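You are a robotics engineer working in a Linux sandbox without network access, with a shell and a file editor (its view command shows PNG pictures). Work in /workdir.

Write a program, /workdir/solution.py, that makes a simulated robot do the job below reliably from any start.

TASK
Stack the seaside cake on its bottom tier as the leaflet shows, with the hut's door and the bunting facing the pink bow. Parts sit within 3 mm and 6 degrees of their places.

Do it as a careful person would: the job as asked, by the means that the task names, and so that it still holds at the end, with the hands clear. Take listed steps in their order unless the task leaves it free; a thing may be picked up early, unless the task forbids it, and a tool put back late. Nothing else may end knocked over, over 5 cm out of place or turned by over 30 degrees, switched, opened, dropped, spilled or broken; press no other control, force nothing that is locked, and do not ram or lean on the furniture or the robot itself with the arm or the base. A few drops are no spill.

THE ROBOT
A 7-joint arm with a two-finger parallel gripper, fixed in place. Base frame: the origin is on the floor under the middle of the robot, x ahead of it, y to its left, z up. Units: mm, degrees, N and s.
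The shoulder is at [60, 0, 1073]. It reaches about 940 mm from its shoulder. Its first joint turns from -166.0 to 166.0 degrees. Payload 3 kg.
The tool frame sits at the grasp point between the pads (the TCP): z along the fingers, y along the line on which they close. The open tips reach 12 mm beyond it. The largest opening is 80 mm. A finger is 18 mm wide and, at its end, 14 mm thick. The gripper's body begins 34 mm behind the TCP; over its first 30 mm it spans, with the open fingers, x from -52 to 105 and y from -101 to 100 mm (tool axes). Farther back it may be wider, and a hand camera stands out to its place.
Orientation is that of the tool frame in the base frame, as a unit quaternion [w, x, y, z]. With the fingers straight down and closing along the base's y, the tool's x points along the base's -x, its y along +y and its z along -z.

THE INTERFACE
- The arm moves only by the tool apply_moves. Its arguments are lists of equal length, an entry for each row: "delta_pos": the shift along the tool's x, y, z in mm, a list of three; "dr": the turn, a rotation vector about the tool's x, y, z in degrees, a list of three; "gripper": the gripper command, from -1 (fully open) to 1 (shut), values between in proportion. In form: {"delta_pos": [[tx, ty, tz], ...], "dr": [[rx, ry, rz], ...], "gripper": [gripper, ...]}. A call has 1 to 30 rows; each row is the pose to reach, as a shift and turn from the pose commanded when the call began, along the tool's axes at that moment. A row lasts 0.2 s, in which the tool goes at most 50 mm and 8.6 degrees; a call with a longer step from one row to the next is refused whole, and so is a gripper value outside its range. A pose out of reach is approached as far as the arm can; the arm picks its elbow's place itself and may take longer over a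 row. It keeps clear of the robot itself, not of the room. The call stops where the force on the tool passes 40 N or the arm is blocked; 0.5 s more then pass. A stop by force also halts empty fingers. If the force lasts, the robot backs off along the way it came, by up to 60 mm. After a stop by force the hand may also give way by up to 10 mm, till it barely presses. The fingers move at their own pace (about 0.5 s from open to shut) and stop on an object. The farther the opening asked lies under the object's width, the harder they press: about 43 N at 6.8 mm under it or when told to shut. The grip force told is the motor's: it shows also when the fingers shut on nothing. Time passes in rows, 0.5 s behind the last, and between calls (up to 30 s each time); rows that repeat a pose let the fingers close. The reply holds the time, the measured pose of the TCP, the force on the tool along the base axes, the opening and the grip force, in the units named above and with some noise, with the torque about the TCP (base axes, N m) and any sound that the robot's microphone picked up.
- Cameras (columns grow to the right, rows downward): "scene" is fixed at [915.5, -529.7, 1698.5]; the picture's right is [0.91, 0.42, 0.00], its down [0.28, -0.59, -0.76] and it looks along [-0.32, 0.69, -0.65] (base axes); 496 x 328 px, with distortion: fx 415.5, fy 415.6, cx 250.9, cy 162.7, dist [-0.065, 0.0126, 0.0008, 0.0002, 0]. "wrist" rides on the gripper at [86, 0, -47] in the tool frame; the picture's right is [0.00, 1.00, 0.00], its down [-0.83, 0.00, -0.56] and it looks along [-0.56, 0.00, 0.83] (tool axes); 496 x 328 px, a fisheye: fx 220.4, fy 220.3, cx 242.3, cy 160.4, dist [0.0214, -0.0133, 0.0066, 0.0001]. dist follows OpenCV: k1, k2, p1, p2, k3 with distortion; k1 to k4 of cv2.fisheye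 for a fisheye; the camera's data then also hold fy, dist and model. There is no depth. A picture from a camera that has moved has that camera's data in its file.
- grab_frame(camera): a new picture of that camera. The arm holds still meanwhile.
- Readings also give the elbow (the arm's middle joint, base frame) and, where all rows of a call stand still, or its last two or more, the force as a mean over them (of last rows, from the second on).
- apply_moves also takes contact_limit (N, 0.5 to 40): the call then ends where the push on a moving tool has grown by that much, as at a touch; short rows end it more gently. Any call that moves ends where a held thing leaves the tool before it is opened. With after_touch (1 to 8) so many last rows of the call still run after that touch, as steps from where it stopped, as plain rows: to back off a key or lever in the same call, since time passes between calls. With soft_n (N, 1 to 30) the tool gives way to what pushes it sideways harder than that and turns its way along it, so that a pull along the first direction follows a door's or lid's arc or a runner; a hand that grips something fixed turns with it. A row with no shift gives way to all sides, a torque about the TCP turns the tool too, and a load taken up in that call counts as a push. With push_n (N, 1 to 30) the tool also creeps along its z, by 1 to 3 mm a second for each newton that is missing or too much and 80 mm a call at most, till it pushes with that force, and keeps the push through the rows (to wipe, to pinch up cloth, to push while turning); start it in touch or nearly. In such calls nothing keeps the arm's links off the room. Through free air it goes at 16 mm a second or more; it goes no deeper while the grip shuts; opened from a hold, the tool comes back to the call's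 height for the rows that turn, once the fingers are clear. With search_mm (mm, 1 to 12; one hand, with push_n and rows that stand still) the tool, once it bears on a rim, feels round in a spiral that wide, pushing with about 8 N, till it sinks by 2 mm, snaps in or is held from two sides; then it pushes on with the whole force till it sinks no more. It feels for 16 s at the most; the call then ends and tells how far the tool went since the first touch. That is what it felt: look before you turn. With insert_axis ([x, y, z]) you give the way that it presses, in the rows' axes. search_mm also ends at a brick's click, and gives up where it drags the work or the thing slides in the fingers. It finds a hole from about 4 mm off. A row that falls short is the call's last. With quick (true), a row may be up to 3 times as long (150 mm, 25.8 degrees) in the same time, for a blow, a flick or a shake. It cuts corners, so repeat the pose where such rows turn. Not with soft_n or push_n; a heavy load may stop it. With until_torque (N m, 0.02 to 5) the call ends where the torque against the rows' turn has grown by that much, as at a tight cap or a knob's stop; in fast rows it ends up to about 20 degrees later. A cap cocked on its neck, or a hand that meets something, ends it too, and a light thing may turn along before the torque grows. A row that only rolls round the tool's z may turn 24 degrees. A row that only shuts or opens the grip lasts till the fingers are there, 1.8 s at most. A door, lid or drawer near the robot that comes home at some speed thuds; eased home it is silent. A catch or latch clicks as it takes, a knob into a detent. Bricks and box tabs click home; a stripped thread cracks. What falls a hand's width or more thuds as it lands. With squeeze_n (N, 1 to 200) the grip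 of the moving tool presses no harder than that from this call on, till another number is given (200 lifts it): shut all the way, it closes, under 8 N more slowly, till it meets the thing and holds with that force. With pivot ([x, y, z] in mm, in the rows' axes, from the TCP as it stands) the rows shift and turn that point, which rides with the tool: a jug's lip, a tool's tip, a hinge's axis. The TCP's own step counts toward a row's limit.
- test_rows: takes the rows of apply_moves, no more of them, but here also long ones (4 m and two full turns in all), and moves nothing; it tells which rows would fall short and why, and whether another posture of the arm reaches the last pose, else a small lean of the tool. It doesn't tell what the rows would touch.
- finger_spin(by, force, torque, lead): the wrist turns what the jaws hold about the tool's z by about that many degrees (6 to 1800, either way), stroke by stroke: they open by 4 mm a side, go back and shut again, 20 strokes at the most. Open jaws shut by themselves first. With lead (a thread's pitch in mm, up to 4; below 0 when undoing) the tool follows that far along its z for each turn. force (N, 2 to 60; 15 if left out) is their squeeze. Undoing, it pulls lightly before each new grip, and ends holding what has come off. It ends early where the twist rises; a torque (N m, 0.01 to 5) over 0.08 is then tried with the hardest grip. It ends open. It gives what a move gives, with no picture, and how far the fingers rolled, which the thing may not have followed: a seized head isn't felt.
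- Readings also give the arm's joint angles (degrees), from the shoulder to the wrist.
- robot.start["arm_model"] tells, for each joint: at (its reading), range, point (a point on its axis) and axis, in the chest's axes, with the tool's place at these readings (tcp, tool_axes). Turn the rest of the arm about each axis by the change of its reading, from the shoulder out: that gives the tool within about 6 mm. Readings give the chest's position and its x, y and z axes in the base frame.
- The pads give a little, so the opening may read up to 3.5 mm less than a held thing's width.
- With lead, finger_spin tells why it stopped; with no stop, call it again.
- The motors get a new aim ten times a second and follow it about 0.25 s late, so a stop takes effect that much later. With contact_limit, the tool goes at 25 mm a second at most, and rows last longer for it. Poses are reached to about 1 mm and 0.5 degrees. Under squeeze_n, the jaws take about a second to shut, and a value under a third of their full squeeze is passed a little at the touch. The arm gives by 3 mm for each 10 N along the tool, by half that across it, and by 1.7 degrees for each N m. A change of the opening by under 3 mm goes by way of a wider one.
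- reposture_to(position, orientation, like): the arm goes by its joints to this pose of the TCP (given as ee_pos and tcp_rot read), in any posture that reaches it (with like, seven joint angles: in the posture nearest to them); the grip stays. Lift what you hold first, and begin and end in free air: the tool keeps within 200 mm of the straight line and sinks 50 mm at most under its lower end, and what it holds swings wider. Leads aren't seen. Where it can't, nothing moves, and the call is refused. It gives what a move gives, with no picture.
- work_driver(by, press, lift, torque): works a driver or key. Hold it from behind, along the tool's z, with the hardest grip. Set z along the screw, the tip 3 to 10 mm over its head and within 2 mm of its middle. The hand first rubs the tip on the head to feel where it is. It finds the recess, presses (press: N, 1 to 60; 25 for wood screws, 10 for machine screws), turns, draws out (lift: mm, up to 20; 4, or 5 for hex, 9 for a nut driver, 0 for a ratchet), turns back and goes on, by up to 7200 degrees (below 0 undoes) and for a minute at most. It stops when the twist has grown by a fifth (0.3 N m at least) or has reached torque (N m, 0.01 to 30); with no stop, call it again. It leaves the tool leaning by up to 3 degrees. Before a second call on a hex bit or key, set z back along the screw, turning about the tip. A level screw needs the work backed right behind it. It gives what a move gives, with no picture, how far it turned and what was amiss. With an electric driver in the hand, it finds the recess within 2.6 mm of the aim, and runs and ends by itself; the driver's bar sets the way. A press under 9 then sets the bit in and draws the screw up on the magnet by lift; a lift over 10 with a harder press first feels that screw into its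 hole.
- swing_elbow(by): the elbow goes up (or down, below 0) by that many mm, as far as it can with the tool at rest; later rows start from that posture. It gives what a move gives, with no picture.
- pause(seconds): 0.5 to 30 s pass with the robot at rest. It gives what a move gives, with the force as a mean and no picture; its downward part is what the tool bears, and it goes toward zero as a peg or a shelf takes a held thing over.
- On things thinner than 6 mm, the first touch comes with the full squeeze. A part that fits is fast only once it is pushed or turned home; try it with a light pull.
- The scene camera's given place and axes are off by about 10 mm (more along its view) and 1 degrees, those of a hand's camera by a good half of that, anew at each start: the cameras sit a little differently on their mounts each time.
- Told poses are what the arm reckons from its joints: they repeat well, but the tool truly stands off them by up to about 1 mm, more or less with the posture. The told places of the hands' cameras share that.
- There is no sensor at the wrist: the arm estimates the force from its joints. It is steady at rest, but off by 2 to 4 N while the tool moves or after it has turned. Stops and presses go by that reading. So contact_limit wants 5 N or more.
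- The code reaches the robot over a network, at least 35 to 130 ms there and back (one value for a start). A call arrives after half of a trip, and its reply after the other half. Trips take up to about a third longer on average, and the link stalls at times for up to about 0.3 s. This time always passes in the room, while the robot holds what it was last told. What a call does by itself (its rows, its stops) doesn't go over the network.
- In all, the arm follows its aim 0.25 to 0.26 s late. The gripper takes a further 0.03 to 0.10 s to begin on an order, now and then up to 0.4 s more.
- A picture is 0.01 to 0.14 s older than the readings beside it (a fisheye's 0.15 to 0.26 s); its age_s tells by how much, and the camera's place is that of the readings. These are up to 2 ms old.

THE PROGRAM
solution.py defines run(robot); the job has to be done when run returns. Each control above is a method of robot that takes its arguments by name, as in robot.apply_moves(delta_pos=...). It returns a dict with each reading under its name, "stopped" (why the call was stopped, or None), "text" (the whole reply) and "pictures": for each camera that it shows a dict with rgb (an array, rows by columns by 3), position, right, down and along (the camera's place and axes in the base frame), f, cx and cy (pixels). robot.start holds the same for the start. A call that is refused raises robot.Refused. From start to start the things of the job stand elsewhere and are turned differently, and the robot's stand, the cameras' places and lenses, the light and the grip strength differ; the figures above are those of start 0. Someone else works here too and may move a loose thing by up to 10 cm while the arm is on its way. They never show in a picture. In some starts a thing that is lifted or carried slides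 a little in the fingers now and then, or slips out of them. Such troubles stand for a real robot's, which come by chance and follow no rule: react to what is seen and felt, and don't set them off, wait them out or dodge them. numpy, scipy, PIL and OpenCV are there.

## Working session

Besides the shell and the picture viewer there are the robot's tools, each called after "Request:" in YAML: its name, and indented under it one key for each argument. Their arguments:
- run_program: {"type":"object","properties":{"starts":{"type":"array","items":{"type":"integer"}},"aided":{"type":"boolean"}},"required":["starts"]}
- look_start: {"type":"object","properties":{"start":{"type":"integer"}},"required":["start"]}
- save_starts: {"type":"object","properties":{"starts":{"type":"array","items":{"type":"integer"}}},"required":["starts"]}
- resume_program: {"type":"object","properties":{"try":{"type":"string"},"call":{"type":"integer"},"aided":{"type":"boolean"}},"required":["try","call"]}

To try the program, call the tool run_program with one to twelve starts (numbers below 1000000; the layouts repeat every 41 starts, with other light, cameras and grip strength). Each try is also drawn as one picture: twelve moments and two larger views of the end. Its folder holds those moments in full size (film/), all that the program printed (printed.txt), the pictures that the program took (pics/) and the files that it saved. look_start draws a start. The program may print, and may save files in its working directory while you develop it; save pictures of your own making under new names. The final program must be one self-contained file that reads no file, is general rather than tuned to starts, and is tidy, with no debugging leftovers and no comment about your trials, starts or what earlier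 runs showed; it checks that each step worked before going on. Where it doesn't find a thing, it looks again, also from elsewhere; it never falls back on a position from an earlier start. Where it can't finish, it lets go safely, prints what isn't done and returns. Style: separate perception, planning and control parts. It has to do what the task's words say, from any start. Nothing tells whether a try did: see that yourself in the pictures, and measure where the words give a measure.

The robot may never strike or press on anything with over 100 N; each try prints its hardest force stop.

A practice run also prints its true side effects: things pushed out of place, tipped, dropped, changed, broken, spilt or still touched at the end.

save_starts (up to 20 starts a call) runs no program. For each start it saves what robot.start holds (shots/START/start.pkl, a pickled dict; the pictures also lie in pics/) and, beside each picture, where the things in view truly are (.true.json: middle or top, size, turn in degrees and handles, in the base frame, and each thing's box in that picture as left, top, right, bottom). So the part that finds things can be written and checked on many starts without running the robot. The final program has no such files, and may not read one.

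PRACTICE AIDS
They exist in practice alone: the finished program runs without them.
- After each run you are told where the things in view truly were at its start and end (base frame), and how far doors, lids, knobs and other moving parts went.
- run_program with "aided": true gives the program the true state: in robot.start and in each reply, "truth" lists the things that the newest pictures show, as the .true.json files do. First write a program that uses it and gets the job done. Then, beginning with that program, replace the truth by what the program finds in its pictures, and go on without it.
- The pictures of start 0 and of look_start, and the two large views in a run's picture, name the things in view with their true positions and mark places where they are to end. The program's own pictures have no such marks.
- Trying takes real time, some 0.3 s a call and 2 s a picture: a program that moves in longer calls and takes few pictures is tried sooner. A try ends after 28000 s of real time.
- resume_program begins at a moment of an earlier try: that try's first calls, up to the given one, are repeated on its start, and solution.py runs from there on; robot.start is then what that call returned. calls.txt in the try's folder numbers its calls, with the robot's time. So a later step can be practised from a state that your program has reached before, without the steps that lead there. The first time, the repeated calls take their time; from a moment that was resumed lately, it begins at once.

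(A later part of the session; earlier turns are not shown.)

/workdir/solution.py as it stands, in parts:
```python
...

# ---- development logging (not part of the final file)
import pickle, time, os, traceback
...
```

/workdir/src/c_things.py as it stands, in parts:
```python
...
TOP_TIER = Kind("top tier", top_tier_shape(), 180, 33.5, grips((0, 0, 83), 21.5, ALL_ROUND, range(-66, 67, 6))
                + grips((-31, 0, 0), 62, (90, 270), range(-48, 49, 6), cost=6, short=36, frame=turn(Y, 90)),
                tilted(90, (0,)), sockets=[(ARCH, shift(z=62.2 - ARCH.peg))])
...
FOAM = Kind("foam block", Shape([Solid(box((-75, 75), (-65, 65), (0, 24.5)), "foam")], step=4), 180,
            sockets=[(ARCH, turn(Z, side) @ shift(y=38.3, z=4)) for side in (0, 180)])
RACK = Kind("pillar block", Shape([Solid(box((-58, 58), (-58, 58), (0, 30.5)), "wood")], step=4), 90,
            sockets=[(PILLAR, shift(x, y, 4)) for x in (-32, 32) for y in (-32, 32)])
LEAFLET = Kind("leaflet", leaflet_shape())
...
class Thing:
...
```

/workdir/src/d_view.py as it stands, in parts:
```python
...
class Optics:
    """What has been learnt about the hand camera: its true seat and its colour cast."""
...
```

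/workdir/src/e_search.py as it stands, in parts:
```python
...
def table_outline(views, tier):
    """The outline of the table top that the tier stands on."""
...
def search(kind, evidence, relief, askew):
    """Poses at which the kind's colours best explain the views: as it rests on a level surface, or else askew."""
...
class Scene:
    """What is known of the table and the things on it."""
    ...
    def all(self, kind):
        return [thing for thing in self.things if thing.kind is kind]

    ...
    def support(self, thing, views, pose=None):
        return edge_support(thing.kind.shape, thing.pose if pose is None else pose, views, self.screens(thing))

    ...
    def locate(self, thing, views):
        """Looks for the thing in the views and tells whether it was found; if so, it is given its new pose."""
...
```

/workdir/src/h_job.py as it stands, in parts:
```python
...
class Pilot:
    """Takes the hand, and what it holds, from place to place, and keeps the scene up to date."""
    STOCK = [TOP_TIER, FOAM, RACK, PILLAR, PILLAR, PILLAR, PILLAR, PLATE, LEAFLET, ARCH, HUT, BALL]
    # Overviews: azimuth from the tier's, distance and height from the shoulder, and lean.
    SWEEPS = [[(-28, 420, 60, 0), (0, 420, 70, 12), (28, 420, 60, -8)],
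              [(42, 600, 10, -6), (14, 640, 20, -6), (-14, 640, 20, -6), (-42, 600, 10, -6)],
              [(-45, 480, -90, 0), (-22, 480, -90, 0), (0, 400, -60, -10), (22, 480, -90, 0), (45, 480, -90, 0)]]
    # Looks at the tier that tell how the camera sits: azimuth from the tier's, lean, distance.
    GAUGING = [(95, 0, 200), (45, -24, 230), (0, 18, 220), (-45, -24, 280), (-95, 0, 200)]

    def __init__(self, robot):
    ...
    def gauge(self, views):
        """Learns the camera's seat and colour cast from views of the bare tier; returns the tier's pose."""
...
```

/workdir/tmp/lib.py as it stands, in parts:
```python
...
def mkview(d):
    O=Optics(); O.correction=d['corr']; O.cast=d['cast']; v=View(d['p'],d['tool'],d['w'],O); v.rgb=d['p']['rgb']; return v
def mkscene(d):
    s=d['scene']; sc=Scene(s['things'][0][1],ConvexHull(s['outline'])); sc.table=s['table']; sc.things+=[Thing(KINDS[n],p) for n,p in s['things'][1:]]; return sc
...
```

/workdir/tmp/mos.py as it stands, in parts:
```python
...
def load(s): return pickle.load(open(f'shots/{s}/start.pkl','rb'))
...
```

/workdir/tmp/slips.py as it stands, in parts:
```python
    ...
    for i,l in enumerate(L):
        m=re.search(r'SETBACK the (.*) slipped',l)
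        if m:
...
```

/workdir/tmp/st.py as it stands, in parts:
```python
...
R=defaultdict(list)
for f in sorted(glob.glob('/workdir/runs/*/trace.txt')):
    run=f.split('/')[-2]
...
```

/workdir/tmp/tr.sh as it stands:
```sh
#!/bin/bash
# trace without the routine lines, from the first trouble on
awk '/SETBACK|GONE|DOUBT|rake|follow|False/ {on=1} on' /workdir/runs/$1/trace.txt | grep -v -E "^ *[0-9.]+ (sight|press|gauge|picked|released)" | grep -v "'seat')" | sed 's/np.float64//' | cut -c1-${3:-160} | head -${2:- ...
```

```bash
cd /workdir && sed -i 's/STOCK = \[TOP_TIER, FOAM, RACK,/STOCK = [TOP_TIER, RACK, FOAM,/' src/h_job.py && ./mk.sh && cat > tmp/q9.py <<'E'
import sys; AA=sys.argv[1:]
exec(open('/workdir/tmp/lib.py').read())
import re
fs=sorted(glob.glob('/workdir/runs/03[0459]*/trace.txt')+glob.glob('/workdir/runs/04[158]*/trace.txt'))[int(AA[0])::2]
for f in fs:
    run=f.split('/')[-2]; txt=open(f).read(); m=re.search(r'locate top tier \[(.*?)\]',txt)
    if not m: continue
    ns=[int(x) for x in m[1].split(',')]; h=open(f'/workdir/runs/{run}/views.pkl','rb'); L=[]
    try:
        for _ in range(ns[-1]+9): L.append(pickle.load(h))
    except EOFError: continue
    ref=mkscene(L[-1]); vs=[mkview(L[n]) for n in ns]; O=Optics()
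    for v in vs: v.optics=O
    class P: optics=O
    tier=Pilot.gauge(P,vs); sc=Scene(tier,table_outline(vs,tier)); sc.things+=[Thing(k) for k in (TOP_TIER,RACK,FOAM,LEAFLET)]
    sc.things[1].pose=ref.all(TOP_TIER)[0].pose; out=[]
    for th in sc.things[2:]:
        r=sc.locate(th,vs)
        out.append((r and round(sc.support(th,vs),2), r and min((np.linalg.norm(th.middle-o.middle).round(0) for o in ref.all(th.kind) if o.pose is not None),default=-1)))
    print(run,*['%s/%s'%o for o in out],'BAD' if any(not s or e>12 or e<0 for s,e in out) else '',flush=True)
E
(OMP_NUM_THREADS=1 python3 tmp/q9.py 0 > tmp/o0.txt 2>&1 &  OMP_NUM_THREADS=1 python3 tmp/q9.py 1 > tmp/o1.txt 2>&1; wait); cat tmp/o0.txt tmp/o1.txt | grep -c start; cat tmp/o0.txt tmp/o1.txt | grep -E "BAD|Error"; cat tmp/o0.txt tmp/o1.txt | awk '{split($2,a,"/");split($3,b,"/");split($4,c,"/"); print a[1],b[1],c[1]}' | python3 -c "
import sys,numpy as np
a=np.array([[float(x) if x!='False' else 0 for x in l.split()] for l in sys.stdin]); print(np.percentile(a,[0,5,50],axis=0))"
```

```text
2109 /workdir/solution.py
82
030_start210 0.47/463.0 0.56/21.0 0.89/4.0 BAD
045_start371 False/False 0.71/3.0 0.82/5.0 BAD
030_start215 0.77/2.0 0.82/2.0 False/False BAD
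030_start255 0.77/2.0 0.81/2.0 False/False BAD
034_start303 0.73/3.0 0.76/3.0 False/False BAD
035_start313 False/False 0.82/1.0 0.88/2.0 BAD
041_start354 False/False 0.81/2.0 0.86/3.0 BAD
045_start363 0.44/463.0 0.44/17.0 0.86/3.0 BAD
048_start374 0.42/461.0 0.48/21.0 0.9/3.0 BAD
048_start386 0.8/18.0 0.66/481.0 0.55/5.0 BAD
[[0.     0.44   0.    ]
 [0.4415 0.641  0.6505]
 [0.73   0.76   0.82  ]]
```

Request:
run_program:
  starts: [386,384,215,387,388,390,391,392,393,394,396,398]
  aided: true

```text
start 386: the program ran to its end; ended at 610 s after 388 calls; force stops 0; side effects: none; picture: runs/050_start386/film.png
truly, at the start (base frame, mm): bottom tier middle [528.0, 313.0, 780.0], turned -38.0 degrees; cake pillar middle [273.0, 382.0, 801.0], turned -45.0 degrees; cake pillar middle [318.0, 337.0, 801.0], turned -45.0 degrees; cake pillar middle [318.0, 427.0, 801.0], turned -45.0 degrees; cake pillar middle [363.0, 382.0, 801.0], turned -45.0 degrees; separator plate middle [383.0, 557.0, 763.0], turned 100.0 degrees; top tier middle [733.0, 217.0, 796.0], turned -126.0 degrees; beach hut middle [617.0, -24.0, 775.0], turned 80.0 degrees; beach ball middle [492.0, 106.0, 762.0], turned 127.0 degrees; bunting arch middle [694.0, 79.0, 799.0], turned -45.0 degrees
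truly, at the end (base frame, mm): bottom tier middle [528.0, 311.0, 780.0], turned -39.0 degrees; cake pillar middle [474.0, 306.0, 839.0], turned 141.0 degrees; cake pillar middle [534.0, 258.0, 839.0], turned 139.0 degrees; separator plate middle [528.0, 312.0, 911.0], turned 51.0 degrees; top tier middle [528.0, 312.0, 957.0], turned -39.0 degrees; beach ball middle [582.0, 269.0, 824.0], turned 68.0 degrees; bunting arch middle [528.0, 311.0, 998.0], turned -39.0 degrees
The cake is stacked.

start 384: the program ran to its end; ended at 711 s after 457 calls; force stops 0; side effects: none; picture: runs/050_start384/film.png
truly, at the start (base frame, mm): bottom tier middle [514.0, 364.0, 780.0], turned -31.0 degrees; cake pillar middle [238.0, 488.0, 801.0], turned -45.0 degrees; cake pillar middle [283.0, 443.0, 801.0], turned -45.0 degrees; cake pillar middle [283.0, 533.0, 801.0], turned -45.0 degrees; cake pillar middle [328.0, 488.0, 801.0], turned -45.0 degrees; separator plate middle [405.0, 623.0, 763.0], turned -17.0 degrees; top tier middle [796.0, 232.0, 796.0], turned 152.0 degrees; beach hut middle [540.0, 136.0, 775.0], turned 138.0 degrees; beach ball middle [747.0, 501.0, 762.0], turned 109.0 degrees; bunting arch middle [658.0, 185.0, 799.0], turned -45.0 degrees
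truly, at the end (base frame, mm): bottom tier middle [514.0, 364.0, 780.0], turned -31.0 degrees; cake pillar middle [502.0, 416.0, 839.0], turned -29.0 degrees; cake pillar middle [462.0, 351.0, 839.0], turned 45.0 degrees; cake pillar middle [527.0, 312.0, 839.0], turned -29.0 degrees; separator plate middle [515.0, 364.0, 911.0], turned -31.0 degrees; top tier middle [514.0, 364.0, 957.0], turned 149.0 degrees; beach hut middle [514.0, 364.0, 839.0], turned -31.0 degrees; beach ball middle [574.0, 328.0, 824.0], turned 89.0 degrees; bunting arch middle [515.0, 365.0, 998.0], turned -31.0 degrees
Setback: the beach ball slipped out of the fingers.
The cake is stacked.

start 215: the program ran to its end; ended at 599 s after 394 calls; force stops 0; side effects: none; picture: runs/050_start215/film.png
truly, at the start (base frame, mm): bottom tier middle [523.0, 207.0, 780.0], turned 137.0 degrees; cake pillar middle [273.0, 382.0, 801.0], turned -45.0 degrees; cake pillar middle [318.0, 337.0, 801.0], turned -45.0 degrees; cake pillar middle [318.0, 427.0, 801.0], turned -45.0 degrees; cake pillar middle [363.0, 382.0, 801.0], turned -45.0 degrees; separator plate middle [484.0, 459.0, 763.0], turned -40.0 degrees; top tier middle [810.0, 299.0, 796.0], turned -6.0 degrees; beach hut middle [643.0, 339.0, 775.0], turned -125.0 degrees; beach ball middle [856.0, 26.0, 762.0], turned -45.0 degrees; bunting arch middle [694.0, 79.0, 799.0], turned -45.0 degrees
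truly, at the end (base frame, mm): bottom tier middle [522.0, 207.0, 780.0], turned 137.0 degrees; cake pillar middle [468.0, 205.0, 839.0], turned -41.0 degrees; cake pillar middle [524.0, 153.0, 839.0], turned -45.0 degrees; separator plate middle [522.0, 207.0, 911.0], turned -133.0 degrees; top tier middle [522.0, 207.0, 957.0], turned 137.0 degrees; beach ball middle [471.0, 254.0, 824.0], turned -133.0 degrees; bunting arch middle [522.0, 206.0, 997.0], turned 137.0 degrees
The cake is stacked.

start 387: the program ran to its end; ended at 648 s after 415 calls; force stops 0; side effects: none; picture: runs/050_start387/film.png
truly, at the start (base frame, mm): bottom tier middle [618.0, 359.0, 780.0], turned 148.0 degrees; cake pillar middle [308.0, 488.0, 801.0], turned -45.0 degrees; cake pillar middle [354.0, 443.0, 801.0], turned -45.0 degrees; cake pillar middle [354.0, 533.0, 801.0], turned -45.0 degrees; cake pillar middle [399.0, 488.0, 801.0], turned -45.0 degrees; separator plate middle [369.0, 684.0, 763.0], turned 119.0 degrees; top tier middle [860.0, 289.0, 796.0], turned 142.0 degrees; beach hut middle [494.0, 222.0, 775.0], turned 178.0 degrees; beach ball middle [778.0, 205.0, 762.0], turned 29.0 degrees; bunting arch middle [729.0, 185.0, 799.0], turned -45.0 degrees
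truly, at the end (base frame, mm): bottom tier middle [618.0, 359.0, 780.0], turned 148.0 degrees; cake pillar middle [670.0, 371.0, 839.0], turned -165.0 degrees; cake pillar middle [565.0, 347.0, 839.0], turned -157.0 degrees; cake pillar middle [629.0, 306.0, 839.0], turned -166.0 degrees; separator plate middle [618.0, 359.0, 911.0], turned 57.0 degrees; top tier middle [619.0, 359.0, 957.0], turned -32.0 degrees; beach hut middle [618.0, 359.0, 839.0], turned 148.0 degrees; beach ball middle [560.0, 396.0, 824.0], turned 103.0 degrees; bunting arch middle [618.0, 358.0, 998.0], turned 148.0 degrees
Setback: the cake pillar slipped out of the fingers.
The cake is stacked.

start 388: the program ran to its end; ended at 624 s after 397 calls; force stops 0; side effects: none; picture: runs/050_start388/film.png
truly, at the start (base frame, mm): bottom tier middle [409.0, 244.0, 780.0], turned -119.0 degrees; cake pillar middle [237.0, 417.0, 801.0], turned -45.0 degrees; cake pillar middle [283.0, 372.0, 801.0], turned -45.0 degrees; cake pillar middle [283.0, 463.0, 801.0], turned -45.0 degrees; cake pillar middle [328.0, 417.0, 801.0], turned -45.0 degrees; separator plate middle [385.0, 547.0, 763.0], turned -39.0 degrees; top tier middle [834.0, 236.0, 796.0], turned -116.0 degrees; beach hut middle [617.0, 353.0, 775.0], turned 28.0 degrees; beach ball middle [580.0, 6.0, 762.0], turned -73.0 degrees; bunting arch middle [658.0, 114.0, 799.0], turned -45.0 degrees
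truly, at the end (base frame, mm): bottom tier middle [409.0, 243.0, 780.0], turned -120.0 degrees; cake pillar middle [395.0, 295.0, 839.0], turned -102.0 degrees; cake pillar middle [357.0, 229.0, 839.0], turned -75.0 degrees; cake pillar middle [423.0, 191.0, 839.0], turned 76.0 degrees; separator plate middle [409.0, 243.0, 911.0], turned -29.0 degrees; top tier middle [409.0, 244.0, 957.0], turned 60.0 degrees; beach hut middle [409.0, 243.0, 839.0], turned -120.0 degrees; beach ball middle [375.0, 183.0, 824.0], turned -179.0 degrees; bunting arch middle [410.0, 243.0, 998.0], turned -120.0 degrees
The cake is stacked.

start 390: the program ran to its end; ended at 638 s after 369 calls; force stops 0; side effects: sc ball on the floor; picture: runs/050_start390/film.png
truly, at the start (base frame, mm): bottom tier middle [470.0, 373.0, 780.0], turned 158.0 degrees; cake pillar middle [202.0, 453.0, 801.0], turned -45.0 degrees; cake pillar middle [247.0, 407.0, 801.0], turned -45.0 degrees; cake pillar middle [247.0, 498.0, 801.0], turned -45.0 degrees; cake pillar middle [293.0, 453.0, 801.0], turned -45.0 degrees; separator plate middle [343.0, 598.0, 763.0], turned 140.0 degrees; top tier middle [774.0, 114.0, 796.0], turned 135.0 degrees; beach hut middle [650.0, 241.0, 775.0], turned 179.0 degrees; beach ball middle [731.0, -19.0, 750.0], turned 31.0 degrees; bunting arch middle [623.0, 149.0, 799.0], turned -45.0 degrees
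truly, at the end (base frame, mm): bottom tier middle [471.0, 372.0, 780.0], turned 158.0 degrees; cake pillar middle [202.0, 453.0, 801.0], turned -45.0 degrees; cake pillar middle [247.0, 407.0, 801.0], turned -45.0 degrees; cake pillar middle [247.0, 498.0, 801.0], turned -45.0 degrees; cake pillar middle [293.0, 453.0, 801.0], turned -45.0 degrees; separator plate middle [343.0, 598.0, 763.0], turned 140.0 degrees; top tier middle [774.0, 114.0, 796.0], turned 135.0 degrees; beach hut middle [470.0, 372.0, 839.0], turned 158.0 degrees; bunting arch middle [623.0, 149.0, 799.0], turned -45.0 degrees
Setback: the beach ball slipped out of the fingers.
Setback: the beach ball isn't where it was.
Setback: the beach ball is nowhere to be seen.
Setback: the beach ball isn't where it was.
Setback: there is no way to take hold of the beach ball.
Setback: the beach ball isn't where it was.
Setback: the beach ball is nowhere to be seen.
Setback: the beach ball isn't where it was.
Setback: there is no way to take hold of the beach ball.
Setback: the beach ball isn't where it was.
Not done: beach ball, cake pillar, cake pillar, cake pillar, cake pillar, separator plate, top tier, bunting arch.

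start 391: the program ran to its end; ended at 769 s after 470 calls; force stops 0; side effects: none; picture: runs/050_start391/film.png
truly, at the start (base frame, mm): bottom tier middle [543.0, 309.0, 780.0], turned 154.0 degrees; cake pillar middle [237.0, 417.0, 801.0], turned -45.0 degrees; cake pillar middle [283.0, 372.0, 801.0], turned -45.0 degrees; cake pillar middle [283.0, 463.0, 801.0], turned -45.0 degrees; cake pillar middle [328.0, 417.0, 801.0], turned -45.0 degrees; separator plate middle [385.0, 543.0, 763.0], turned -39.0 degrees; top tier middle [791.0, 149.0, 796.0], turned 173.0 degrees; beach hut middle [621.0, -48.0, 775.0], turned 160.0 degrees; beach ball middle [782.0, 2.0, 762.0], turned -125.0 degrees; bunting arch middle [658.0, 114.0, 799.0], turned -45.0 degrees
truly, at the end (base frame, mm): bottom tier middle [542.0, 309.0, 780.0], turned 154.0 degrees; cake pillar middle [593.0, 326.0, 839.0], turned -177.0 degrees; cake pillar middle [491.0, 291.0, 839.0], turned 153.0 degrees; cake pillar middle [560.0, 258.0, 839.0], turned -176.0 degrees; separator plate middle [542.0, 309.0, 911.0], turned -116.0 degrees; top tier middle [542.0, 308.0, 957.0], turned -26.0 degrees; beach hut middle [542.0, 309.0, 839.0], turned 154.0 degrees; beach ball middle [480.0, 339.0, 824.0], turned -41.0 degrees; bunting arch middle [543.0, 310.0, 998.0], turned 154.0 degrees
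Setback: the beach hut isn't where it was.
solution.py:1459: RuntimeWarning: Mean of empty slice.
  costs = -8 * np.log(np.isfinite(takings).mean(1) + 0.002)
  ret = um.true_divide(
The cake is stacked.

start 392: the program ran to its end; ended at 686 s after 442 calls; force stops 0; side effects: none; picture: runs/050_start392/film.png
truly, at the start (base frame, mm): bottom tier middle [220.0, 600.0, 780.0], turned 90.0 degrees; cake pillar middle [-27.0, 513.0, 801.0], turned 0.0 degrees; cake pillar middle [37.0, 513.0, 801.0], turned 0.0 degrees; cake pillar middle [-27.0, 577.0, 801.0], turned 0.0 degrees; cake pillar middle [37.0, 577.0, 801.0], turned 0.0 degrees; separator plate middle [-70.0, 701.0, 763.0], turned -69.0 degrees; top tier middle [448.0, 799.0, 796.0], turned 110.0 degrees; beach hut middle [405.0, 451.0, 775.0], turned 17.0 degrees; beach ball middle [256.0, 757.0, 762.0], turned -64.0 degrees; bunting arch middle [485.0, 596.0, 799.0], turned 0.0 degrees
truly, at the end (base frame, mm): bottom tier middle [220.0, 600.0, 780.0], turned 90.0 degrees; cake pillar middle [258.0, 638.0, 839.0], turned 97.0 degrees; cake pillar middle [182.0, 562.0, 839.0], turned 91.0 degrees; cake pillar middle [258.0, 562.0, 839.0], turned 94.0 degrees; separator plate middle [220.0, 601.0, 911.0], turned -90.0 degrees; top tier middle [220.0, 600.0, 957.0], turned -90.0 degrees; beach hut middle [220.0, 601.0, 839.0], turned 90.0 degrees; beach ball middle [220.0, 669.0, 824.0], turned 134.0 degrees; bunting arch middle [222.0, 600.0, 998.0], turned 90.0 degrees
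Setback: the top tier isn't where it was.
Setback: the top tier isn't where it was.
The cake is stacked.

start 393: the program ran to its end; ended at 647 s after 402 calls; force stops 0; side effects: none; picture: runs/050_start393/film.png
truly, at the start (base frame, mm): bottom tier middle [506.0, 368.0, 780.0], turned -129.0 degrees; cake pillar middle [237.0, 417.0, 801.0], turned -45.0 degrees; cake pillar middle [283.0, 372.0, 801.0], turned -45.0 degrees; cake pillar middle [283.0, 463.0, 801.0], turned -45.0 degrees; cake pillar middle [328.0, 417.0, 801.0], turned -45.0 degrees; separator plate middle [334.0, 594.0, 763.0], turned 56.0 degrees; top tier middle [732.0, 259.0, 796.0], turned 4.0 degrees; beach hut middle [346.0, 224.0, 775.0], turned -63.0 degrees; beach ball middle [788.0, 79.0, 762.0], turned -177.0 degrees; bunting arch middle [658.0, 114.0, 799.0], turned -45.0 degrees
truly, at the end (base frame, mm): bottom tier middle [506.0, 368.0, 780.0], turned -129.0 degrees; cake pillar middle [500.0, 421.0, 839.0], turned -128.0 degrees; cake pillar middle [453.0, 362.0, 839.0], turned -128.0 degrees; cake pillar middle [512.0, 314.0, 839.0], turned -128.0 degrees; separator plate middle [507.0, 368.0, 911.0], turned 51.0 degrees; top tier middle [507.0, 368.0, 957.0], turned -129.0 degrees; beach hut middle [506.0, 368.0, 839.0], turned -129.0 degrees; beach ball middle [463.0, 314.0, 824.0], turned 171.0 degrees; bunting arch middle [507.0, 367.0, 998.0], turned -129.0 degrees
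Setback: the top tier isn't where it was.
The cake is stacked.

start 394: the program ran to its end; ended at 701 s after 428 calls; force stops 0; side effects: none; picture: runs/050_start394/film.png
truly, at the start (base frame, mm): bottom tier middle [225.0, 666.0, 780.0], turned 0.0 degrees; cake pillar middle [-27.0, 563.0, 801.0], turned 0.0 degrees; cake pillar middle [37.0, 563.0, 801.0], turned 0.0 degrees; cake pillar middle [-27.0, 627.0, 801.0], turned 0.0 degrees; cake pillar middle [37.0, 627.0, 801.0], turned 0.0 degrees; separator plate middle [-4.0, 785.0, 763.0], turned 92.0 degrees; top tier middle [411.0, 752.0, 796.0], turned 166.0 degrees; beach hut middle [439.0, 477.0, 760.0], turned 106.0 degrees; beach ball middle [291.0, 515.0, 762.0], turned -50.0 degrees; bunting arch middle [485.0, 646.0, 799.0], turned 0.0 degrees
truly, at the end (base frame, mm): bottom tier middle [226.0, 666.0, 780.0], turned 0.0 degrees; cake pillar middle [188.0, 704.0, 839.0], turned 8.0 degrees; cake pillar middle [188.0, 628.0, 839.0], turned 91.0 degrees; cake pillar middle [264.0, 628.0, 839.0], turned 21.0 degrees; separator plate middle [226.0, 667.0, 911.0], turned -90.0 degrees; top tier middle [226.0, 667.0, 957.0], turned -180.0 degrees; beach hut middle [226.0, 666.0, 839.0], turned 0.0 degrees; beach ball middle [295.0, 667.0, 824.0], turned 180.0 degrees; bunting arch middle [226.0, 667.0, 998.0], turned 0.0 degrees
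Setback: the cake pillar slipped out of the fingers.
The cake is stacked.

start 396: the program ran to its end; ended at 636 s after 406 calls; force stops 0; side effects: none; picture: runs/050_start396/film.png
truly, at the start (base frame, mm): bottom tier middle [207.0, 587.0, 780.0], turned 94.0 degrees; cake pillar middle [-27.0, 413.0, 801.0], turned 0.0 degrees; cake pillar middle [37.0, 413.0, 801.0], turned 0.0 degrees; cake pillar middle [-27.0, 477.0, 801.0], turned 0.0 degrees; cake pillar middle [37.0, 477.0, 801.0], turned 0.0 degrees; separator plate middle [-40.0, 611.0, 763.0], turned 116.0 degrees; top tier middle [529.0, 648.0, 796.0], turned -176.0 degrees; beach hut middle [239.0, 388.0, 775.0], turned 5.0 degrees; beach ball middle [433.0, 576.0, 762.0], turned -168.0 degrees; bunting arch middle [485.0, 496.0, 799.0], turned 0.0 degrees
truly, at the end (base frame, mm): bottom tier middle [207.0, 586.0, 780.0], turned 94.0 degrees; cake pillar middle [166.0, 621.0, 839.0], turned 91.0 degrees; cake pillar middle [172.0, 545.0, 839.0], turned 95.0 degrees; cake pillar middle [247.0, 552.0, 839.0], turned 93.0 degrees; separator plate middle [207.0, 587.0, 911.0], turned -85.0 degrees; top tier middle [207.0, 587.0, 957.0], turned -85.0 degrees; beach hut middle [207.0, 586.0, 839.0], turned 94.0 degrees; bunting arch middle [208.0, 587.0, 998.0], turned 95.0 degrees
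The cake is stacked.

start 398: the program ran to its end; ended at 610 s after 394 calls; force stops 0; side effects: none; picture: runs/050_start398/film.png
truly, at the start (base frame, mm): bottom tier middle [216.0, 510.0, 780.0], turned 61.0 degrees; cake pillar middle [-27.0, 463.0, 801.0], turned 0.0 degrees; cake pillar middle [37.0, 463.0, 801.0], turned 0.0 degrees; cake pillar middle [-27.0, 527.0, 801.0], turned 0.0 degrees; cake pillar middle [37.0, 527.0, 801.0], turned 0.0 degrees; separator plate middle [-39.0, 676.0, 763.0], turned 179.0 degrees; top tier middle [382.0, 750.0, 796.0], turned 130.0 degrees; beach hut middle [423.0, 403.0, 775.0], turned 102.0 degrees; beach ball middle [518.0, 399.0, 762.0], turned -138.0 degrees; bunting arch middle [485.0, 546.0, 799.0], turned 0.0 degrees
truly, at the end (base frame, mm): bottom tier middle [216.0, 510.0, 780.0], turned 61.0 degrees; cake pillar middle [267.0, 525.0, 839.0], turned 63.0 degrees; cake pillar middle [231.0, 458.0, 839.0], turned 64.0 degrees; cake pillar middle [164.0, 495.0, 839.0], turned 60.0 degrees; separator plate middle [216.0, 510.0, 911.0], turned -29.0 degrees; top tier middle [217.0, 510.0, 957.0], turned -119.0 degrees; beach hut middle [216.0, 510.0, 839.0], turned 61.0 degrees; beach ball middle [249.0, 571.0, 824.0], turned 151.0 degrees; bunting arch middle [217.0, 510.0, 997.0], turned 61.0 degrees
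The cake is stacked.
```

```bash
cd /workdir && awk '/beach ball/ && /locate/ && $1>60 {on=1} on' runs/050_start390/trace.txt | cut -c1-200 | head -24; echo; tmp/tr.sh 050_start391 14; echo; awk '/beach ball/ && /locate/ && $1>60 {on=1} on' runs/045_start360/trace.txt | cut -c1-200 | head -12; ls runs/050_start390 runs/050_start390/film
```

```text
 140.2 locate beach ball [14, 15] True p[741.3 -37.1 744.2] y-60.6 t70.7 0.80 ERR [-0.3  0.2  1.6] y-2 t70 3.4s
 140.2 transfer beach ball (np.float64(9.5), 28, 'lean 6/65', 'seat') 10.0s
 165.4 picked beach ball v 16 w 26.3
 165.4 place True False
 169.4 sight 17 hand [-0.5  0.4  0.1  1.1  0.9 -0.6] 0.81 w 26.3 ERR [0.3 0.3 0.6] y3 t70
 171.8 sight 18 hand [-0.2 -0.   0.2  0.1  0.2 -0.1] 0.79 w 26.3 ERR [-0.2  0.1  0.5] y-0 t71
 175.2    follow stopped in row 3: the held thing left the tool; the commanded pose is  {'heard': 'thud'} [725.9, -11.3, 763.2] w 0.0
 175.2 SETBACK the beach ball slipped out of the fingers v 18
 176.6    follow None {'heard': 'thud, thud'} [725.9, -11.3, 763.2] w 80.0
 190.8 locate beach ball [19, 20] True p[982.4   0.2 740.6] y-25.7 t0.0 0.55 ERR [ 38.4 383.2 753. ] y-2 t70 6.6s
 207.4 GONE beach ball [21, 22] ERR [ 38.4 383.2 753. ] y-2 t70
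 207.4 locate beach ball [21, 22] False None False  2.7s
 224.3 locate beach ball [23, 24, 25] True p[837.2 116.3 740.8] y166.0 t60.3 0.56 ERR [-87.3 498.4 741.9] y-5 t70 5.2s
 224.3 SETBACK the beach ball isn't where it was v 25
 255.8 GONE beach ball [28, 29] ERR [-87.3 498.4 741.9] y-5 t70
 255.8 locate beach ball [28, 29] False None False  2.4s
 271.8 locate beach ball [30, 31, 32] False None False  5.1s
 295.3 locate beach ball [33, 34, 35, 36] False None False  9.1s
 318.6 locate beach ball [37, 38, 39, 40, 41] False None False  5.4s
 318.6 SETBACK the beach ball is nowhere to be seen v 41
 336.5 locate beach ball [42, 43] True p[715.3  87.7 772.6] y152.0 t139.1 0.56 ERR [-236.9  482.9  745.7] y-4 t70 4.8s
 352.2 GONE beach ball [44, 45] ERR [-236.9  482.9  745.7] y-4 t70
 352.2 locate beach ball [44, 45] True p[614.4 233.4 757.1] y75.1 t92.6 0.61 ERR [-307.6  612.1  746.1] y-6 t70 4.9s
 352.2 SETBACK the beach ball isn't where it was v 45

  88.2 GONE beach hut [10] ERR [ 47.  -58.9  10.1] y85 t83
  88.2 locate beach hut [10] True p[542.1  23.8 759.9] y75.6 t82.7 0.74 ERR [ 1.   1.2 -1.6] y1 t83 11.0s
  88.2 SETBACK the beach hut isn't where it was v 10
 114.5 locate beach hut [13, 14] True p[541.6  23.1 761.8] y75.3 t82.6 0.77 ERR [0.5 0.3 0.3] y0 t83 2.5s
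 114.5 transfer beach hut None 0.4s
 114.5 rake beach hut ('p[611.5 -25.6 770.1] y-75.0 t165.0', array([-19.,  19.,   0.])) 3.6s
 147.0 locate beach hut [15, 16] True p[529.1  32.  755.7] y72.5 t86.3 0.77 ERR [0.6 0.4 0.9] y0 t86 5.7s
 147.0 transfer beach hut None 1.3s
 147.0 rake beach hut ('p[529.3  54.7 768. ] y-45.0 t165.0', array([ 104., -104.,    0.])) 11.4s
 191.6 locate beach hut [17, 18] True p[636.7 -77.1 755.6] y115.3 t86.4 0.75 ERR [ 0.5 -0.1  0.8] y0 t86 1.4s
 191.6 transfer beach hut ((6.1), 36, 'lean 26/60', 'p[492.1 292.1 804.9] y154.0 t0.0') 20.5s
 238.9 place False True
 250.3 locate beach hut [22, 23] True p[491.8 291.8 804. ] y-175.8 t0.4 0.82 ERR [-0.  -0.1  0.3] y0 t0 1.6s
 304.0 locate beach ball [28, 29] True p[782.4   2.5 740.9] y-34.4 t0.0 0.87 ERR [0.4 0.5 1.3] y1 t0 3.6s

 143.7 locate beach ball [14, 15] True p[699.4  42.3 740.9] y109.8 t0.0 0.81 ERR [-0.6  1.3  1.4] y1 t0 2.4s
 143.7 transfer beach ball (np.float64(0.0), 28, 'lean 0/0', 'seat') 3.8s
 165.0 picked beach ball v 16 w 21.7
 166.2    follow stopped in row 1: the held thing left the tool; the commanded pose is  {'heard': 'thud'} [700.8, 42.8, 819.4] w 0.0
 166.2 SETBACK the beach ball slipped out of the fingers v 16
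 176.7 posture True [ 48.  -1.   0. 138. -26.  34.  72.] [ 19.  -1.  28. 138. -25.  34.  72.] None
 177.5 locate beach ball [17, 18] False None False  3.1s
 193.9 locate beach ball [19, 20, 21] True p[-383.9 1481.   744.6] y100.7 t72.2 0.68 ERR [-943.8 1541.5  741.5] y-3 t70 3.3s
 193.9 SETBACK the beach ball isn't where it was v 21
 206.9 posture True [ 48.  -1.   0. 138. -26.  34.  72.] [ 28.  -1.  19. 138. -25.  34.  72.] None
 207.8 locate beach ball [22, 23] False None False  2.9s
 224.9 locate beach ball [24, 25, 26] True p[-426.  1544.8  781.7] y124.5 t147.5 0.55 ERR [-996.4 1596.1  752.7] y5 t70 7.6s
runs/050_start390:
calls.txt
film
film.png
pics
printed.txt
solution.py
trace.txt
views.pkl

runs/050_start390/film:
00_0s.png
01_50s.png
02_77s.png
03_105s.png
04_134s.png
05_182s.png
06_219s.png
07_278s.png
08_346s.png
09_435s.png
10_509s.png
11_638s.png
```

View /workdir/runs/050_start390/film.png

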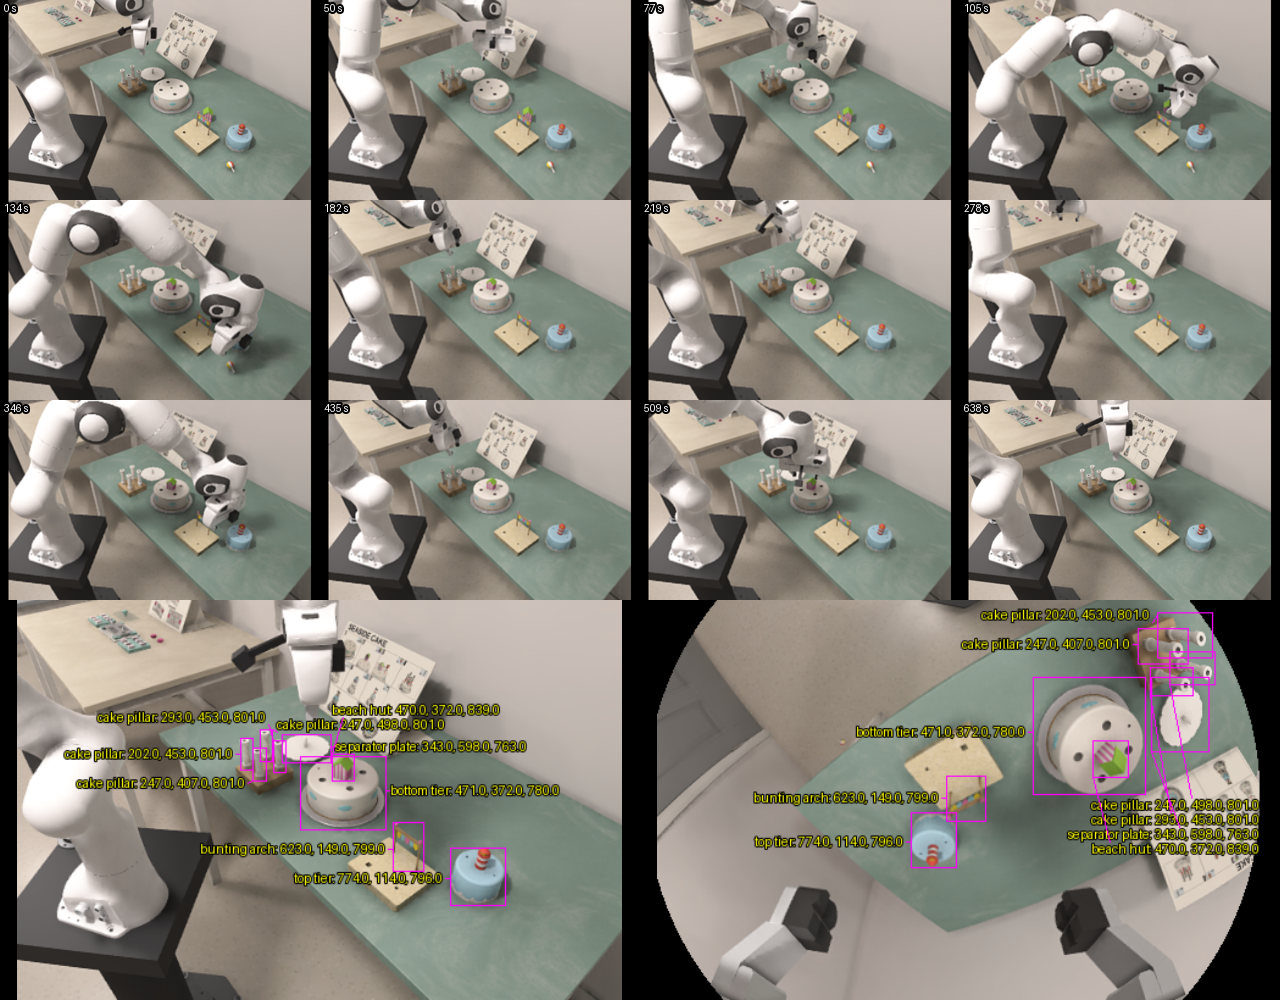

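```bash
cd /workdir && cat > tmp/q10.py <<'E'
import glob,re,os,pickle,numpy as np
np.set_printoptions(suppress=True)
for f in sorted(glob.glob('/workdir/runs/*/trace.txt')):
    ls=open(f).read().split('\n'); run=f.split('/')[-2]
    if 'drop' in open(f.replace('trace.txt','solution.py')).read().split('development logging')[-1]: inj='INJ'
    else: inj=''
    for i,l in enumerate(ls):
        m=re.search(r'SETBACK the (.*) slipped',l)
        if not m: continue
        name=m[1]; at=None; pk=None
        for k in range(i,-1,-1):
            a=re.search(r'left the tool.*\[(.*?)\] w (.*)',ls[k])
            if a and at is None and i-k<4: at=np.array(eval(a[1]))
            if 'picked' in ls[k]: pk=float(ls[k].split()[0]),ls[k].split()[-1]; break
        to=None
        for k in range(i,min(i+12,len(ls))):
            a=re.search(r'locate %s.*True p\[(.*?)\].*ERR \[(.*?)\]'%name,ls[k])
            if a: to=np.array(a[1].split(),float)-np.array(a[2].split(),float); break
        print(run,inj,name,'t+%.1f'%(float(l.split()[0])-pk[0]) if pk else '',pk and pk[1],at,None if to is None else to.round(),'d %.0f'%np.linalg.norm((at-to)[:2]) if at is not None and to is not None else '')
E
python3 tmp/q10.py | grep -v INJ | sort -k2,3 -s | cut -c1-130
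```

```text
023_start135  beach ball t+5.4 25.9 None [539. 397. 749.] 
023_start41  beach ball t+4.2 17.6 None [680. 351. 740.] 
035_start317  beach ball t+57.9 31.7 [595.8 478.9 798.4] [576. 450. 741.] d 35
035_start317  beach ball t+9.4 26.3 [295.8 482.2 916. ] [308. 429. 744.] d 54
039_start314  beach ball t+3.0 26.1 [202.1 654.7 883.9] [323. 740. 742.] d 148
045_start360  beach ball t+1.2 21.7 [700.8  42.8 819.4] [560. -60.   3.] d 175
050_start384  beach ball t+5.2 25.5 [677.3 425.  859.3] [630. 338. 743.] d 99
050_start390  beach ball t+9.8 26.3 [725.9 -11.3 763.2] [ 944. -383.  -12.] d 431
023_start135  beach hut t+7.8 43.7 None [300. 410. 754.] 
023_start41  beach hut t+4.8 31.6 None None 
048_start373  beach hut t+8.7 44.3 [210.8 604.6 857.9] [141. 472. 756.] d 150
036_start322  bunting arch t+4.2 4.4 None [451. 427. 742.] 
036_start323  bunting arch t+5.5 4.4 None [552.  90. 740.] 
036_start323  bunting arch t+15.9 71.4 None [207. 174. -17.] 
036_start324  bunting arch t+4.1 4.4 None [723. 143. 767.] 
036_start325  bunting arch t+4.5 4.2 None [357. 715. 741.] 
036_start328  bunting arch t+5.9 4.2 None [485. 275. 832.] 
036_start332  bunting arch t+4.8 4.3 None [868. 251. 742.] 
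036_start333  bunting arch t+5.3 4.3 None [528. 199. 761.] 
036_start334  bunting arch t+5.2 4.3 None [513. 281. 761.] 
036_start334  bunting arch t+7.9 71.8 [ 329.   449.4 1158.1] [385. 256.   6.] d 201
038_start321  bunting arch t+5.9 4.3 None [407. 568. 765.] 
038_start321  bunting arch t+14.0 71.8 [-81.2 622.  967.3] [ -1. 711. 742.] d 120
038_start321  bunting arch t+11.5 3.5 None [-368.  451.  741.] 
038_start321  bunting arch t+7.4 71.8 [ 125.2  589.9 1146.9] [135. 516. 747.] d 75
038_start326  bunting arch t+4.3 4.4 None [634. 279. 765.] 
038_start329  bunting arch t+6.1 4.4 None [833. 200. 754.] 
038_start330  bunting arch t+5.4 4.3 None [461. 244. 755.] 
038_start331  bunting arch t+5.1 4.3 None [353. 615. 748.] 
038_start331  bunting arch t+10.8 71.6 [170.5 421.6 988.6] [-276.  648.   29.] d 500
038_start339  bunting arch t+4.8 4.5 None [784. 158. 760.] 
023_start135  cake pillar t+4.9 23.8 None [141. 582. 743.] 
023_start135  cake pillar t+7.8 24.7 None [187. 629. 743.] 
023_start135  cake pillar t+5.8 24.0 None [406. 509. 819.] 
023_start135  cake pillar t+6.7 23.5 None [525. 419. 754.] 
023_start41  cake pillar t+7.3 24.6 None [431. 440. 819.] 
023_start41  cake pillar t+7.0 24.6 None [372. 396. 760.] 
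023_start41  cake pillar t+6.5 24.6 None [377. 436. 749.] 
023_start41  cake pillar t+6.3 23.8 None None 
024_start151  cake pillar t+58.3 26.4 [ 37.4 513.1 892.6] [ 38. 513. 743.] d 1
024_start159  cake pillar t+57.2 23.8 [343.7 382.4 893.4] [344. 381. 743.] d 2
033_start230  cake pillar t+51.8 23.4 [-27.2 563.4 893.5] [-26. 563. 743.] d 1
035_start304  cake pillar t+50.0 24.6 [317.2 426.5 892.1] [319. 427. 743.] d 2
035_start315  cake pillar t+64.0 23.5 [-26.9 577.  893.2] [-27. 577. 743.] d 0
036_start334  cake pillar t+56.9 23.8 [ 95.7 558.2 892.4] [ 96. 558. 743.] d 1
036_start334  cake pillar t+100.0 23.8 [ 94.7 557.1 892.2] [ 96. 559. 743.] d 2
039_start301  cake pillar t+61.5 26.3 [-13.7 462.  892.6] [-11. 463. 743.] d 3
044_start395  cake pillar t+4.8 22.4 [632.2 327.7 965.4] [855. 372. 754.] d 227
048_start378  cake pillar t+15.5 22.4 [539.3 427.4 949. ] [541. 426. 781.] d 2
048_start380  cake pillar t+57.1 26.1 [424.1 371.4 892.8] [425. 371. 743.] d 1
050_start387  cake pillar t+57.3 23.9 [306.8 487.7 892.4] [308. 489. 743.] d 2
050_start394  cake pillar t+56.2 23.8 [-26.8 563.5 893.9] [-25. 563. 743.] d 1
023_start135  separator plate t+6.7 11.5 None [208. 815. 740.] 
023_start41  separator plate t+6.3 11.5 None [499. 379. 830.] 
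034_start311  separator plate t+3.8 11.5 [415.8 529.2 912.9] [378. 566. 740.] d 53
038_start329  separator plate t+53.5 24.6 [490.3 564.2 813. ] [491. 565. 740.] d 1
045_start361  separator plate t+3.5 11.4 [508.2 383.  998.7] [488. 465. 788.] d 84
048_start377  separator plate t+64.9 23.9 [433.1 520.3 813. ] [433. 519. 740.] d 1
022_start44  top tier t+2.5 22.1 [ 284.1  695.4 1032.2] [264. 776. 790.] d 83
041_start358  top tier t+2.6 21.4 [280.3 726.9 949.7] [292. 754. 790.] d 29
```

```bash
cd /workdir && cat tmp/mkres.py; cat tmp/res.py | head -40; grep -n -E "" runs/050_start390/calls.txt | sed -n '70,100p' | cut -c1-150
```

```text
# usage: mkres.py RUN VIEW  -> tmp/res.py (practice shim that restores what the program knew at that view)
import sys; AA=sys.argv[1:]; sys.argv=sys.argv[:1]
exec(open('/workdir/tmp/lib.py').read())
import base64
d=runlog(AA[0])[int(AA[1])]; n=int(AA[0].split('start')[1])%41
st=pickle.load(open(f'/workdir/shots/{n}/start.pkl','rb'))
tl=lambda a: None if a is None else np.asarray(a).tolist()
D=dict(corr=tl(d['corr']),cast=tl(d['cast']),table=float(d['scene']['table']),outline=tl(d['scene']['outline']),things=[(k,tl(p)) for k,p in d['scene']['things']],held=d['held'],model=json.loads(json.dumps(st['arm_model'],default=tl)))
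open('/workdir/tmp/res.py','w').write('''# ---- practice only: resume
D = %r
def run(robot):
    robot.start.setdefault('arm_model', D['model'])
    if 'wrist' not in robot.start.get('pictures', {}): robot.start['pictures'] = robot.grab_frame(camera='wrist')['pictures']
    robot.start['pictures'].setdefault('scene', None)
    b = Builder(robot); p = b.pilot; K = {k.name: k for k in (TIER, FOAM, RACK, LEAFLET, *PARTS)}
    p.optics.correction, p.optics.cast = np.array(D['corr']), np.array(D['cast'])
    sc = p.scene = Scene(np.array(D['things'][0][1]), ConvexHull(np.array(D['outline']))); sc.table = D['table']
    sc.things += [Thing(K[k], None if T is None else np.array(T)) for k, T in D['things'][1:]]
    b.seats = recipe(sc); b.arm.asked_opening = b.arm.opening
    if D['held']: p.held = sc.things[D['held']]; p.in_hand = inverse(b.arm.pose) @ p.held.pose; b.arm.asked_opening = 0
    for s in b.seats:
        s.filled = next((t for t in sc.present(p.held) if t.kind is s.kind and s.holds(t)), None)
        if s.filled: b.pressed_home.add(s.filled)
    if p.held: b.places = [b.open_seats()]
    HOOK(b)
    print('undone', b.build())
def HOOK(b): pass
''' % D)
import re
for l in open(f'/workdir/runs/{AA[0]}/calls.txt'):
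    if 'grab_frame' in l and abs(float(l.split()[1])-d['t'])<1.5: print(l.strip())
# ---- practice only: resume
D = {'corr': [[0.9999659236225444, 0.007616470622377935, 0.0031844888083208188, 0.5817386218390571], [-0.00762470553464049, 0.9999675984306075, 0.0025818509704549786, 6.167548124262194], [-0.003164721033817888, -0.0026060437797685793, 0.9999915965029887, -0.4449016622579984], [0.0, 0.0, 0.0, 1.0]], 'cast': [0.06653666496276855, -0.041159868240356445], 'table': 741.8575682885468, 'outline': [[-222.90647334083422, 822.0735288371267], [-177.90647334083422, 762.0735288371267], [647.0935266591657, -62.92647116287333], [677.0935266591657, -62.92647116287333], [1007.0935266591657, 252.07352883712667], [1142.0935266591657, 402.0735288371267], [1142.0935266591657, 447.0735288371267], [587.0935266591657, 1002.0735288371267], [197.09352665916578, 1227.0735288371266], [167.09352665916578, 1227.0735288371266], [137.09352665916578, 1212.0735288371266], [-72.90647334083422, 1017.0735288371267], [-177.90647334083422, 912.0735288371267], [-222.90647334083422, 852.0735288371267]], 'things': [('bottom tier', [[0.7054204596134483, 0.7087889853400383, -0.00038654804533803466, 375.46051287462603], [-0.7087890840934312, 0.7054202733769624, -0.000521707547980049, 552.7702734087989], [-9.710173576133119e-05, 0.0006420042132931425, 0.9999997892008994, 741.9501112366298], [0.0, 0.0, 0.0, 1.0]]), ('top tier', [[-0.9681007627604208, -0.2505609649883643, -0.00034053897182258517, 604.200939535775], [0.25056098028987095, -0.9681008186912508, -2.3472134619064063e-06, 490.4654608672876], [-0.00032908793734767245, -8.759811774960481e-05, 0.9999999420138481, 741.8321416210032], [0.0, 0.0, 0.0, 1.0]]), ('foam block', [[0.7063835593993939, 0.7078291356914106, -0.000426235373639378, 491.8391262491247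], [-0.7078290521268408, 0.7063836858082103, 0.00034840956597502145, 301.8057333383505], [0.0005477001562039425, 5.5590991163857154e-05, 0.9999998484670788, 741.8286335445], [0.0, 0.0, 0.0, 1.0]]), ('pillar block', [[0.7074237440231078, 0.7067895889823612, 0.00035113882325262126, 142.248850307355], [-0.7067895531132767, 0.7074238267248035, -0.00023872990941770268, 630.4112068615891], [-0.00041713578461214816, -7.929804563687343e-05, 0.9999999098547745, 741.8477160985856], [0.0, 0.0, 0.0, 1.0]]), ('cake pillar', [[0.7063515404036251, 0.7078609886351933, -0.0005675718754562746, 375.80111947786304], [-0.7078612085834404, 0.7063511883115574, -0.0007128489603788159, 606.4848009614668], [-0.0001036929011605591, 0.0009052840749571468, 0.9999995848541771, 783.977924368806], [0.0, 0.0, 0.0, 1.0]]), ('cake pillar', [[0.7047416371069103, 0.7094639653508664, -0.00032679733372160003, 429.10084832776033], [-0.7094640247688668, 0.7047414492402843, -0.0005359864394035163, 552.1814873433449], [-0.00014995543809868928, 0.0006095829124381981, 0.9999998029610003, 783.9725594724606], [0.0, 0.0, 0.0, 1.0]]), ('cake pillar', [[0.7059929757344535, 0.7082186628233067, -0.0004938039884517936, 321.3128992347412], [-0.7082188242987162, 0.7059926724119125, -0.0006658901022432782, 552.3365084722809], [-0.0001229738003432665, 0.0008198350149301974, 0.9999996563739373, 783.9306192014858], [0.0, 0.0, 0.0, 1.0]]), ('cake pillar', [[0.7069898540929586, 0.7072235676787546, -0.0004141610220305857, 375.47399577116556], [-0.7072236311161332, 0.7069894382221603, -0.0008184333966083212, 498.6044903410608], [-0.0002860079183578583, 0.0008715285695201608, 0.999999579318623, 783.9215047494276], [0.0, 0.0, 0.0, 1.0]]), ('separator plate', [[-0.8451590008682185, -0.5345149793395788, -1.0632247213713951e-05, 208.8640011735317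], [0.5345144265294568, -0.8451580978363097, -0.0014551610209254516, 815.3938953496912], [0.0007688194332048601, -0.0012355255240698892, 0.9999989411961188, 741.8692022284056], [0.0, 0.0, 0.0, 1.0]]), ('leaflet', [[0.668320644063422, 0.7438733136450253, -9.982696527058515e-05, 380.31014409585526], [-0.7438729199645973, 0.6683204175672214, 0.000947842876642463, 985.8503337788736], [0.0007717914205769678, -0.0005592043856415828, 0.9999995458141262, 741.8868268213832], [0.0, 0.0, 0.0, 1.0]]), ('bunting arch', [[0.7067273210798444, 0.7071225750986943, -0.02267503969341715, 519.0450395985773], [-0.7074798989605571, 0.7062246049409423, -0.026814174288428038, 328.40910420984835], [-0.0029472370224747206, 0.03499244435305419, 0.9993832311141364, 745.7439475240635], [0.0, 0.0, 0.0, 1.0]]), ('beach hut', [[0.708623328531415, 0.7055868792361513, -0.0003662114795843671, 375.50249003108], [-0.7055869546072145, 0.7086230908051855, -0.0006038756668616267, 552.9665660410819], [-0.00016658083667613055, 0.0006863144276927492, 0.9999997506116346, 805.942377054876], [0.0, 0.0, 0.0, 1.0]]), ('beach ball', [[0.9999962846786439, 0.002693692334871589, -0.00041791208818360695, 424.0432322498669], [-0.0026939059522138407, 0.999996240645056, -0.000511435699373451, 503.9476661842128], [0.0004165328666805501, 0.0005125596150873351, 0.9999997818914823, 803.9391633028864], [0.0, 0.0, 0.0, 1.0]])], 'held': None, 'model': {'at': [73.7, -27.17, 1.1, 142.43, 0.64, 64.69, 74.51], 'range': [[-164.0, 164.0], [-99.0, 99.0], [-164.0, 164.0], [6.0, 174.0], [-164.0, 164.0], [-33.0, 179.0], [-209.0, 119.0]], 'point': [[60.0, 0.0, 0.0], [60.0, 0.0, 0.0], [19.5, -138.5, 281.1], [38.6, -67.6, 318.8], [140.4, 301.1, 229.5], [140.4, 301.1, 229.5], [163.9, 385.9, 122.6]], 'axis': [[0.0, 0.0, 1.0], [-0.9598, 0.2807, 0.0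], [-0.1282, -0.4383, 0.8897], [-0.9644, 0.2642, -0.0088], [0.2426, 0.8712, -0.4268], [-0.9632, 0.2688, 0.0014], [-0.0011, 0.0011, -1.0]], 'slides': [False, False, False, False, False, False, False], 'tcp': [163.8, 386.1, 22.6], 'tool_axes': [[-1.0, 0.0018, 0.0011], [0.0018, 1.0, 0.0011], [-0.0011, 0.0011, -1.0]]}}
def run(robot):
    robot.start.setdefault('arm_model', D['model'])
    if 'wrist' not in robot.start.get('pictures', {}): robot.start['pictures'] = robot.grab_frame(camera='wrist')['pictures']
    b = Builder(robot); p = b.pilot; K = {k.name: k for k in (TIER, FOAM, RACK, LEAFLET, *PARTS)}
    p.optics.correction, p.optics.cast = np.array(D['corr']), np.array(D['cast'])
    sc = p.scene = Scene(np.array(D['things'][0][1]), ConvexHull(np.array(D['outline']))); sc.table = D['table']
    sc.things += [Thing(K[k], None if T is None else np.array(T)) for k, T in D['things'][1:]]
    b.seats = recipe(sc); b.arm.asked_opening = b.arm.opening
    if D['held']: p.held = sc.things[D['held']]; p.in_hand = inverse(b.arm.pose) @ p.held.pose; b.arm.asked_opening = 0
    for s in b.seats:
        s.filled = next((t for t in sc.present(p.held) if t.kind is s.kind and s.holds(t)), None)
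        if s.filled: b.pressed_home.add(s.filled)
    if p.held: b.places = [b.open_seats()]
    HOOK(b)
    print('undone', b.build())
def HOOK(b): pass
70:70 127.5 s grab_frame
71:71 128.8 s apply_moves
72:72 132.6 s apply_moves
73:73 133.9 s reposture_to
74:74 134.7 s apply_moves
75:75 134.8 s grab_frame
76:76 138.1 s apply_moves
77:77 139.4 s reposture_to
78:78 140.2 s apply_moves
79:79 140.3 s grab_frame
80:80 150.6 s apply_moves
81:81 152.1 s reposture_to
82:82 154.9 s apply_moves
83:83 155.8 s apply_moves
84:84 155.9 s grab_frame
85:85 159.8 s apply_moves
86:86 162.4 s apply_moves
87:87 163.6 s apply_moves
88:88 165.4 s apply_moves
89:89 167.0 s apply_moves
90:90 167.8 s reposture_to
91:91 168.6 s apply_moves
92:92 169.4 s apply_moves
93:93 169.6 s grab_frame
94:94 171.0 s apply_moves
95:95 171.8 s apply_moves
96:96 171.9 s grab_frame
97:97 172.9 s apply_moves
98:98 175.2 s apply_moves
99:99 176.6 s apply_moves
100:100 181.9 s apply_moves
```

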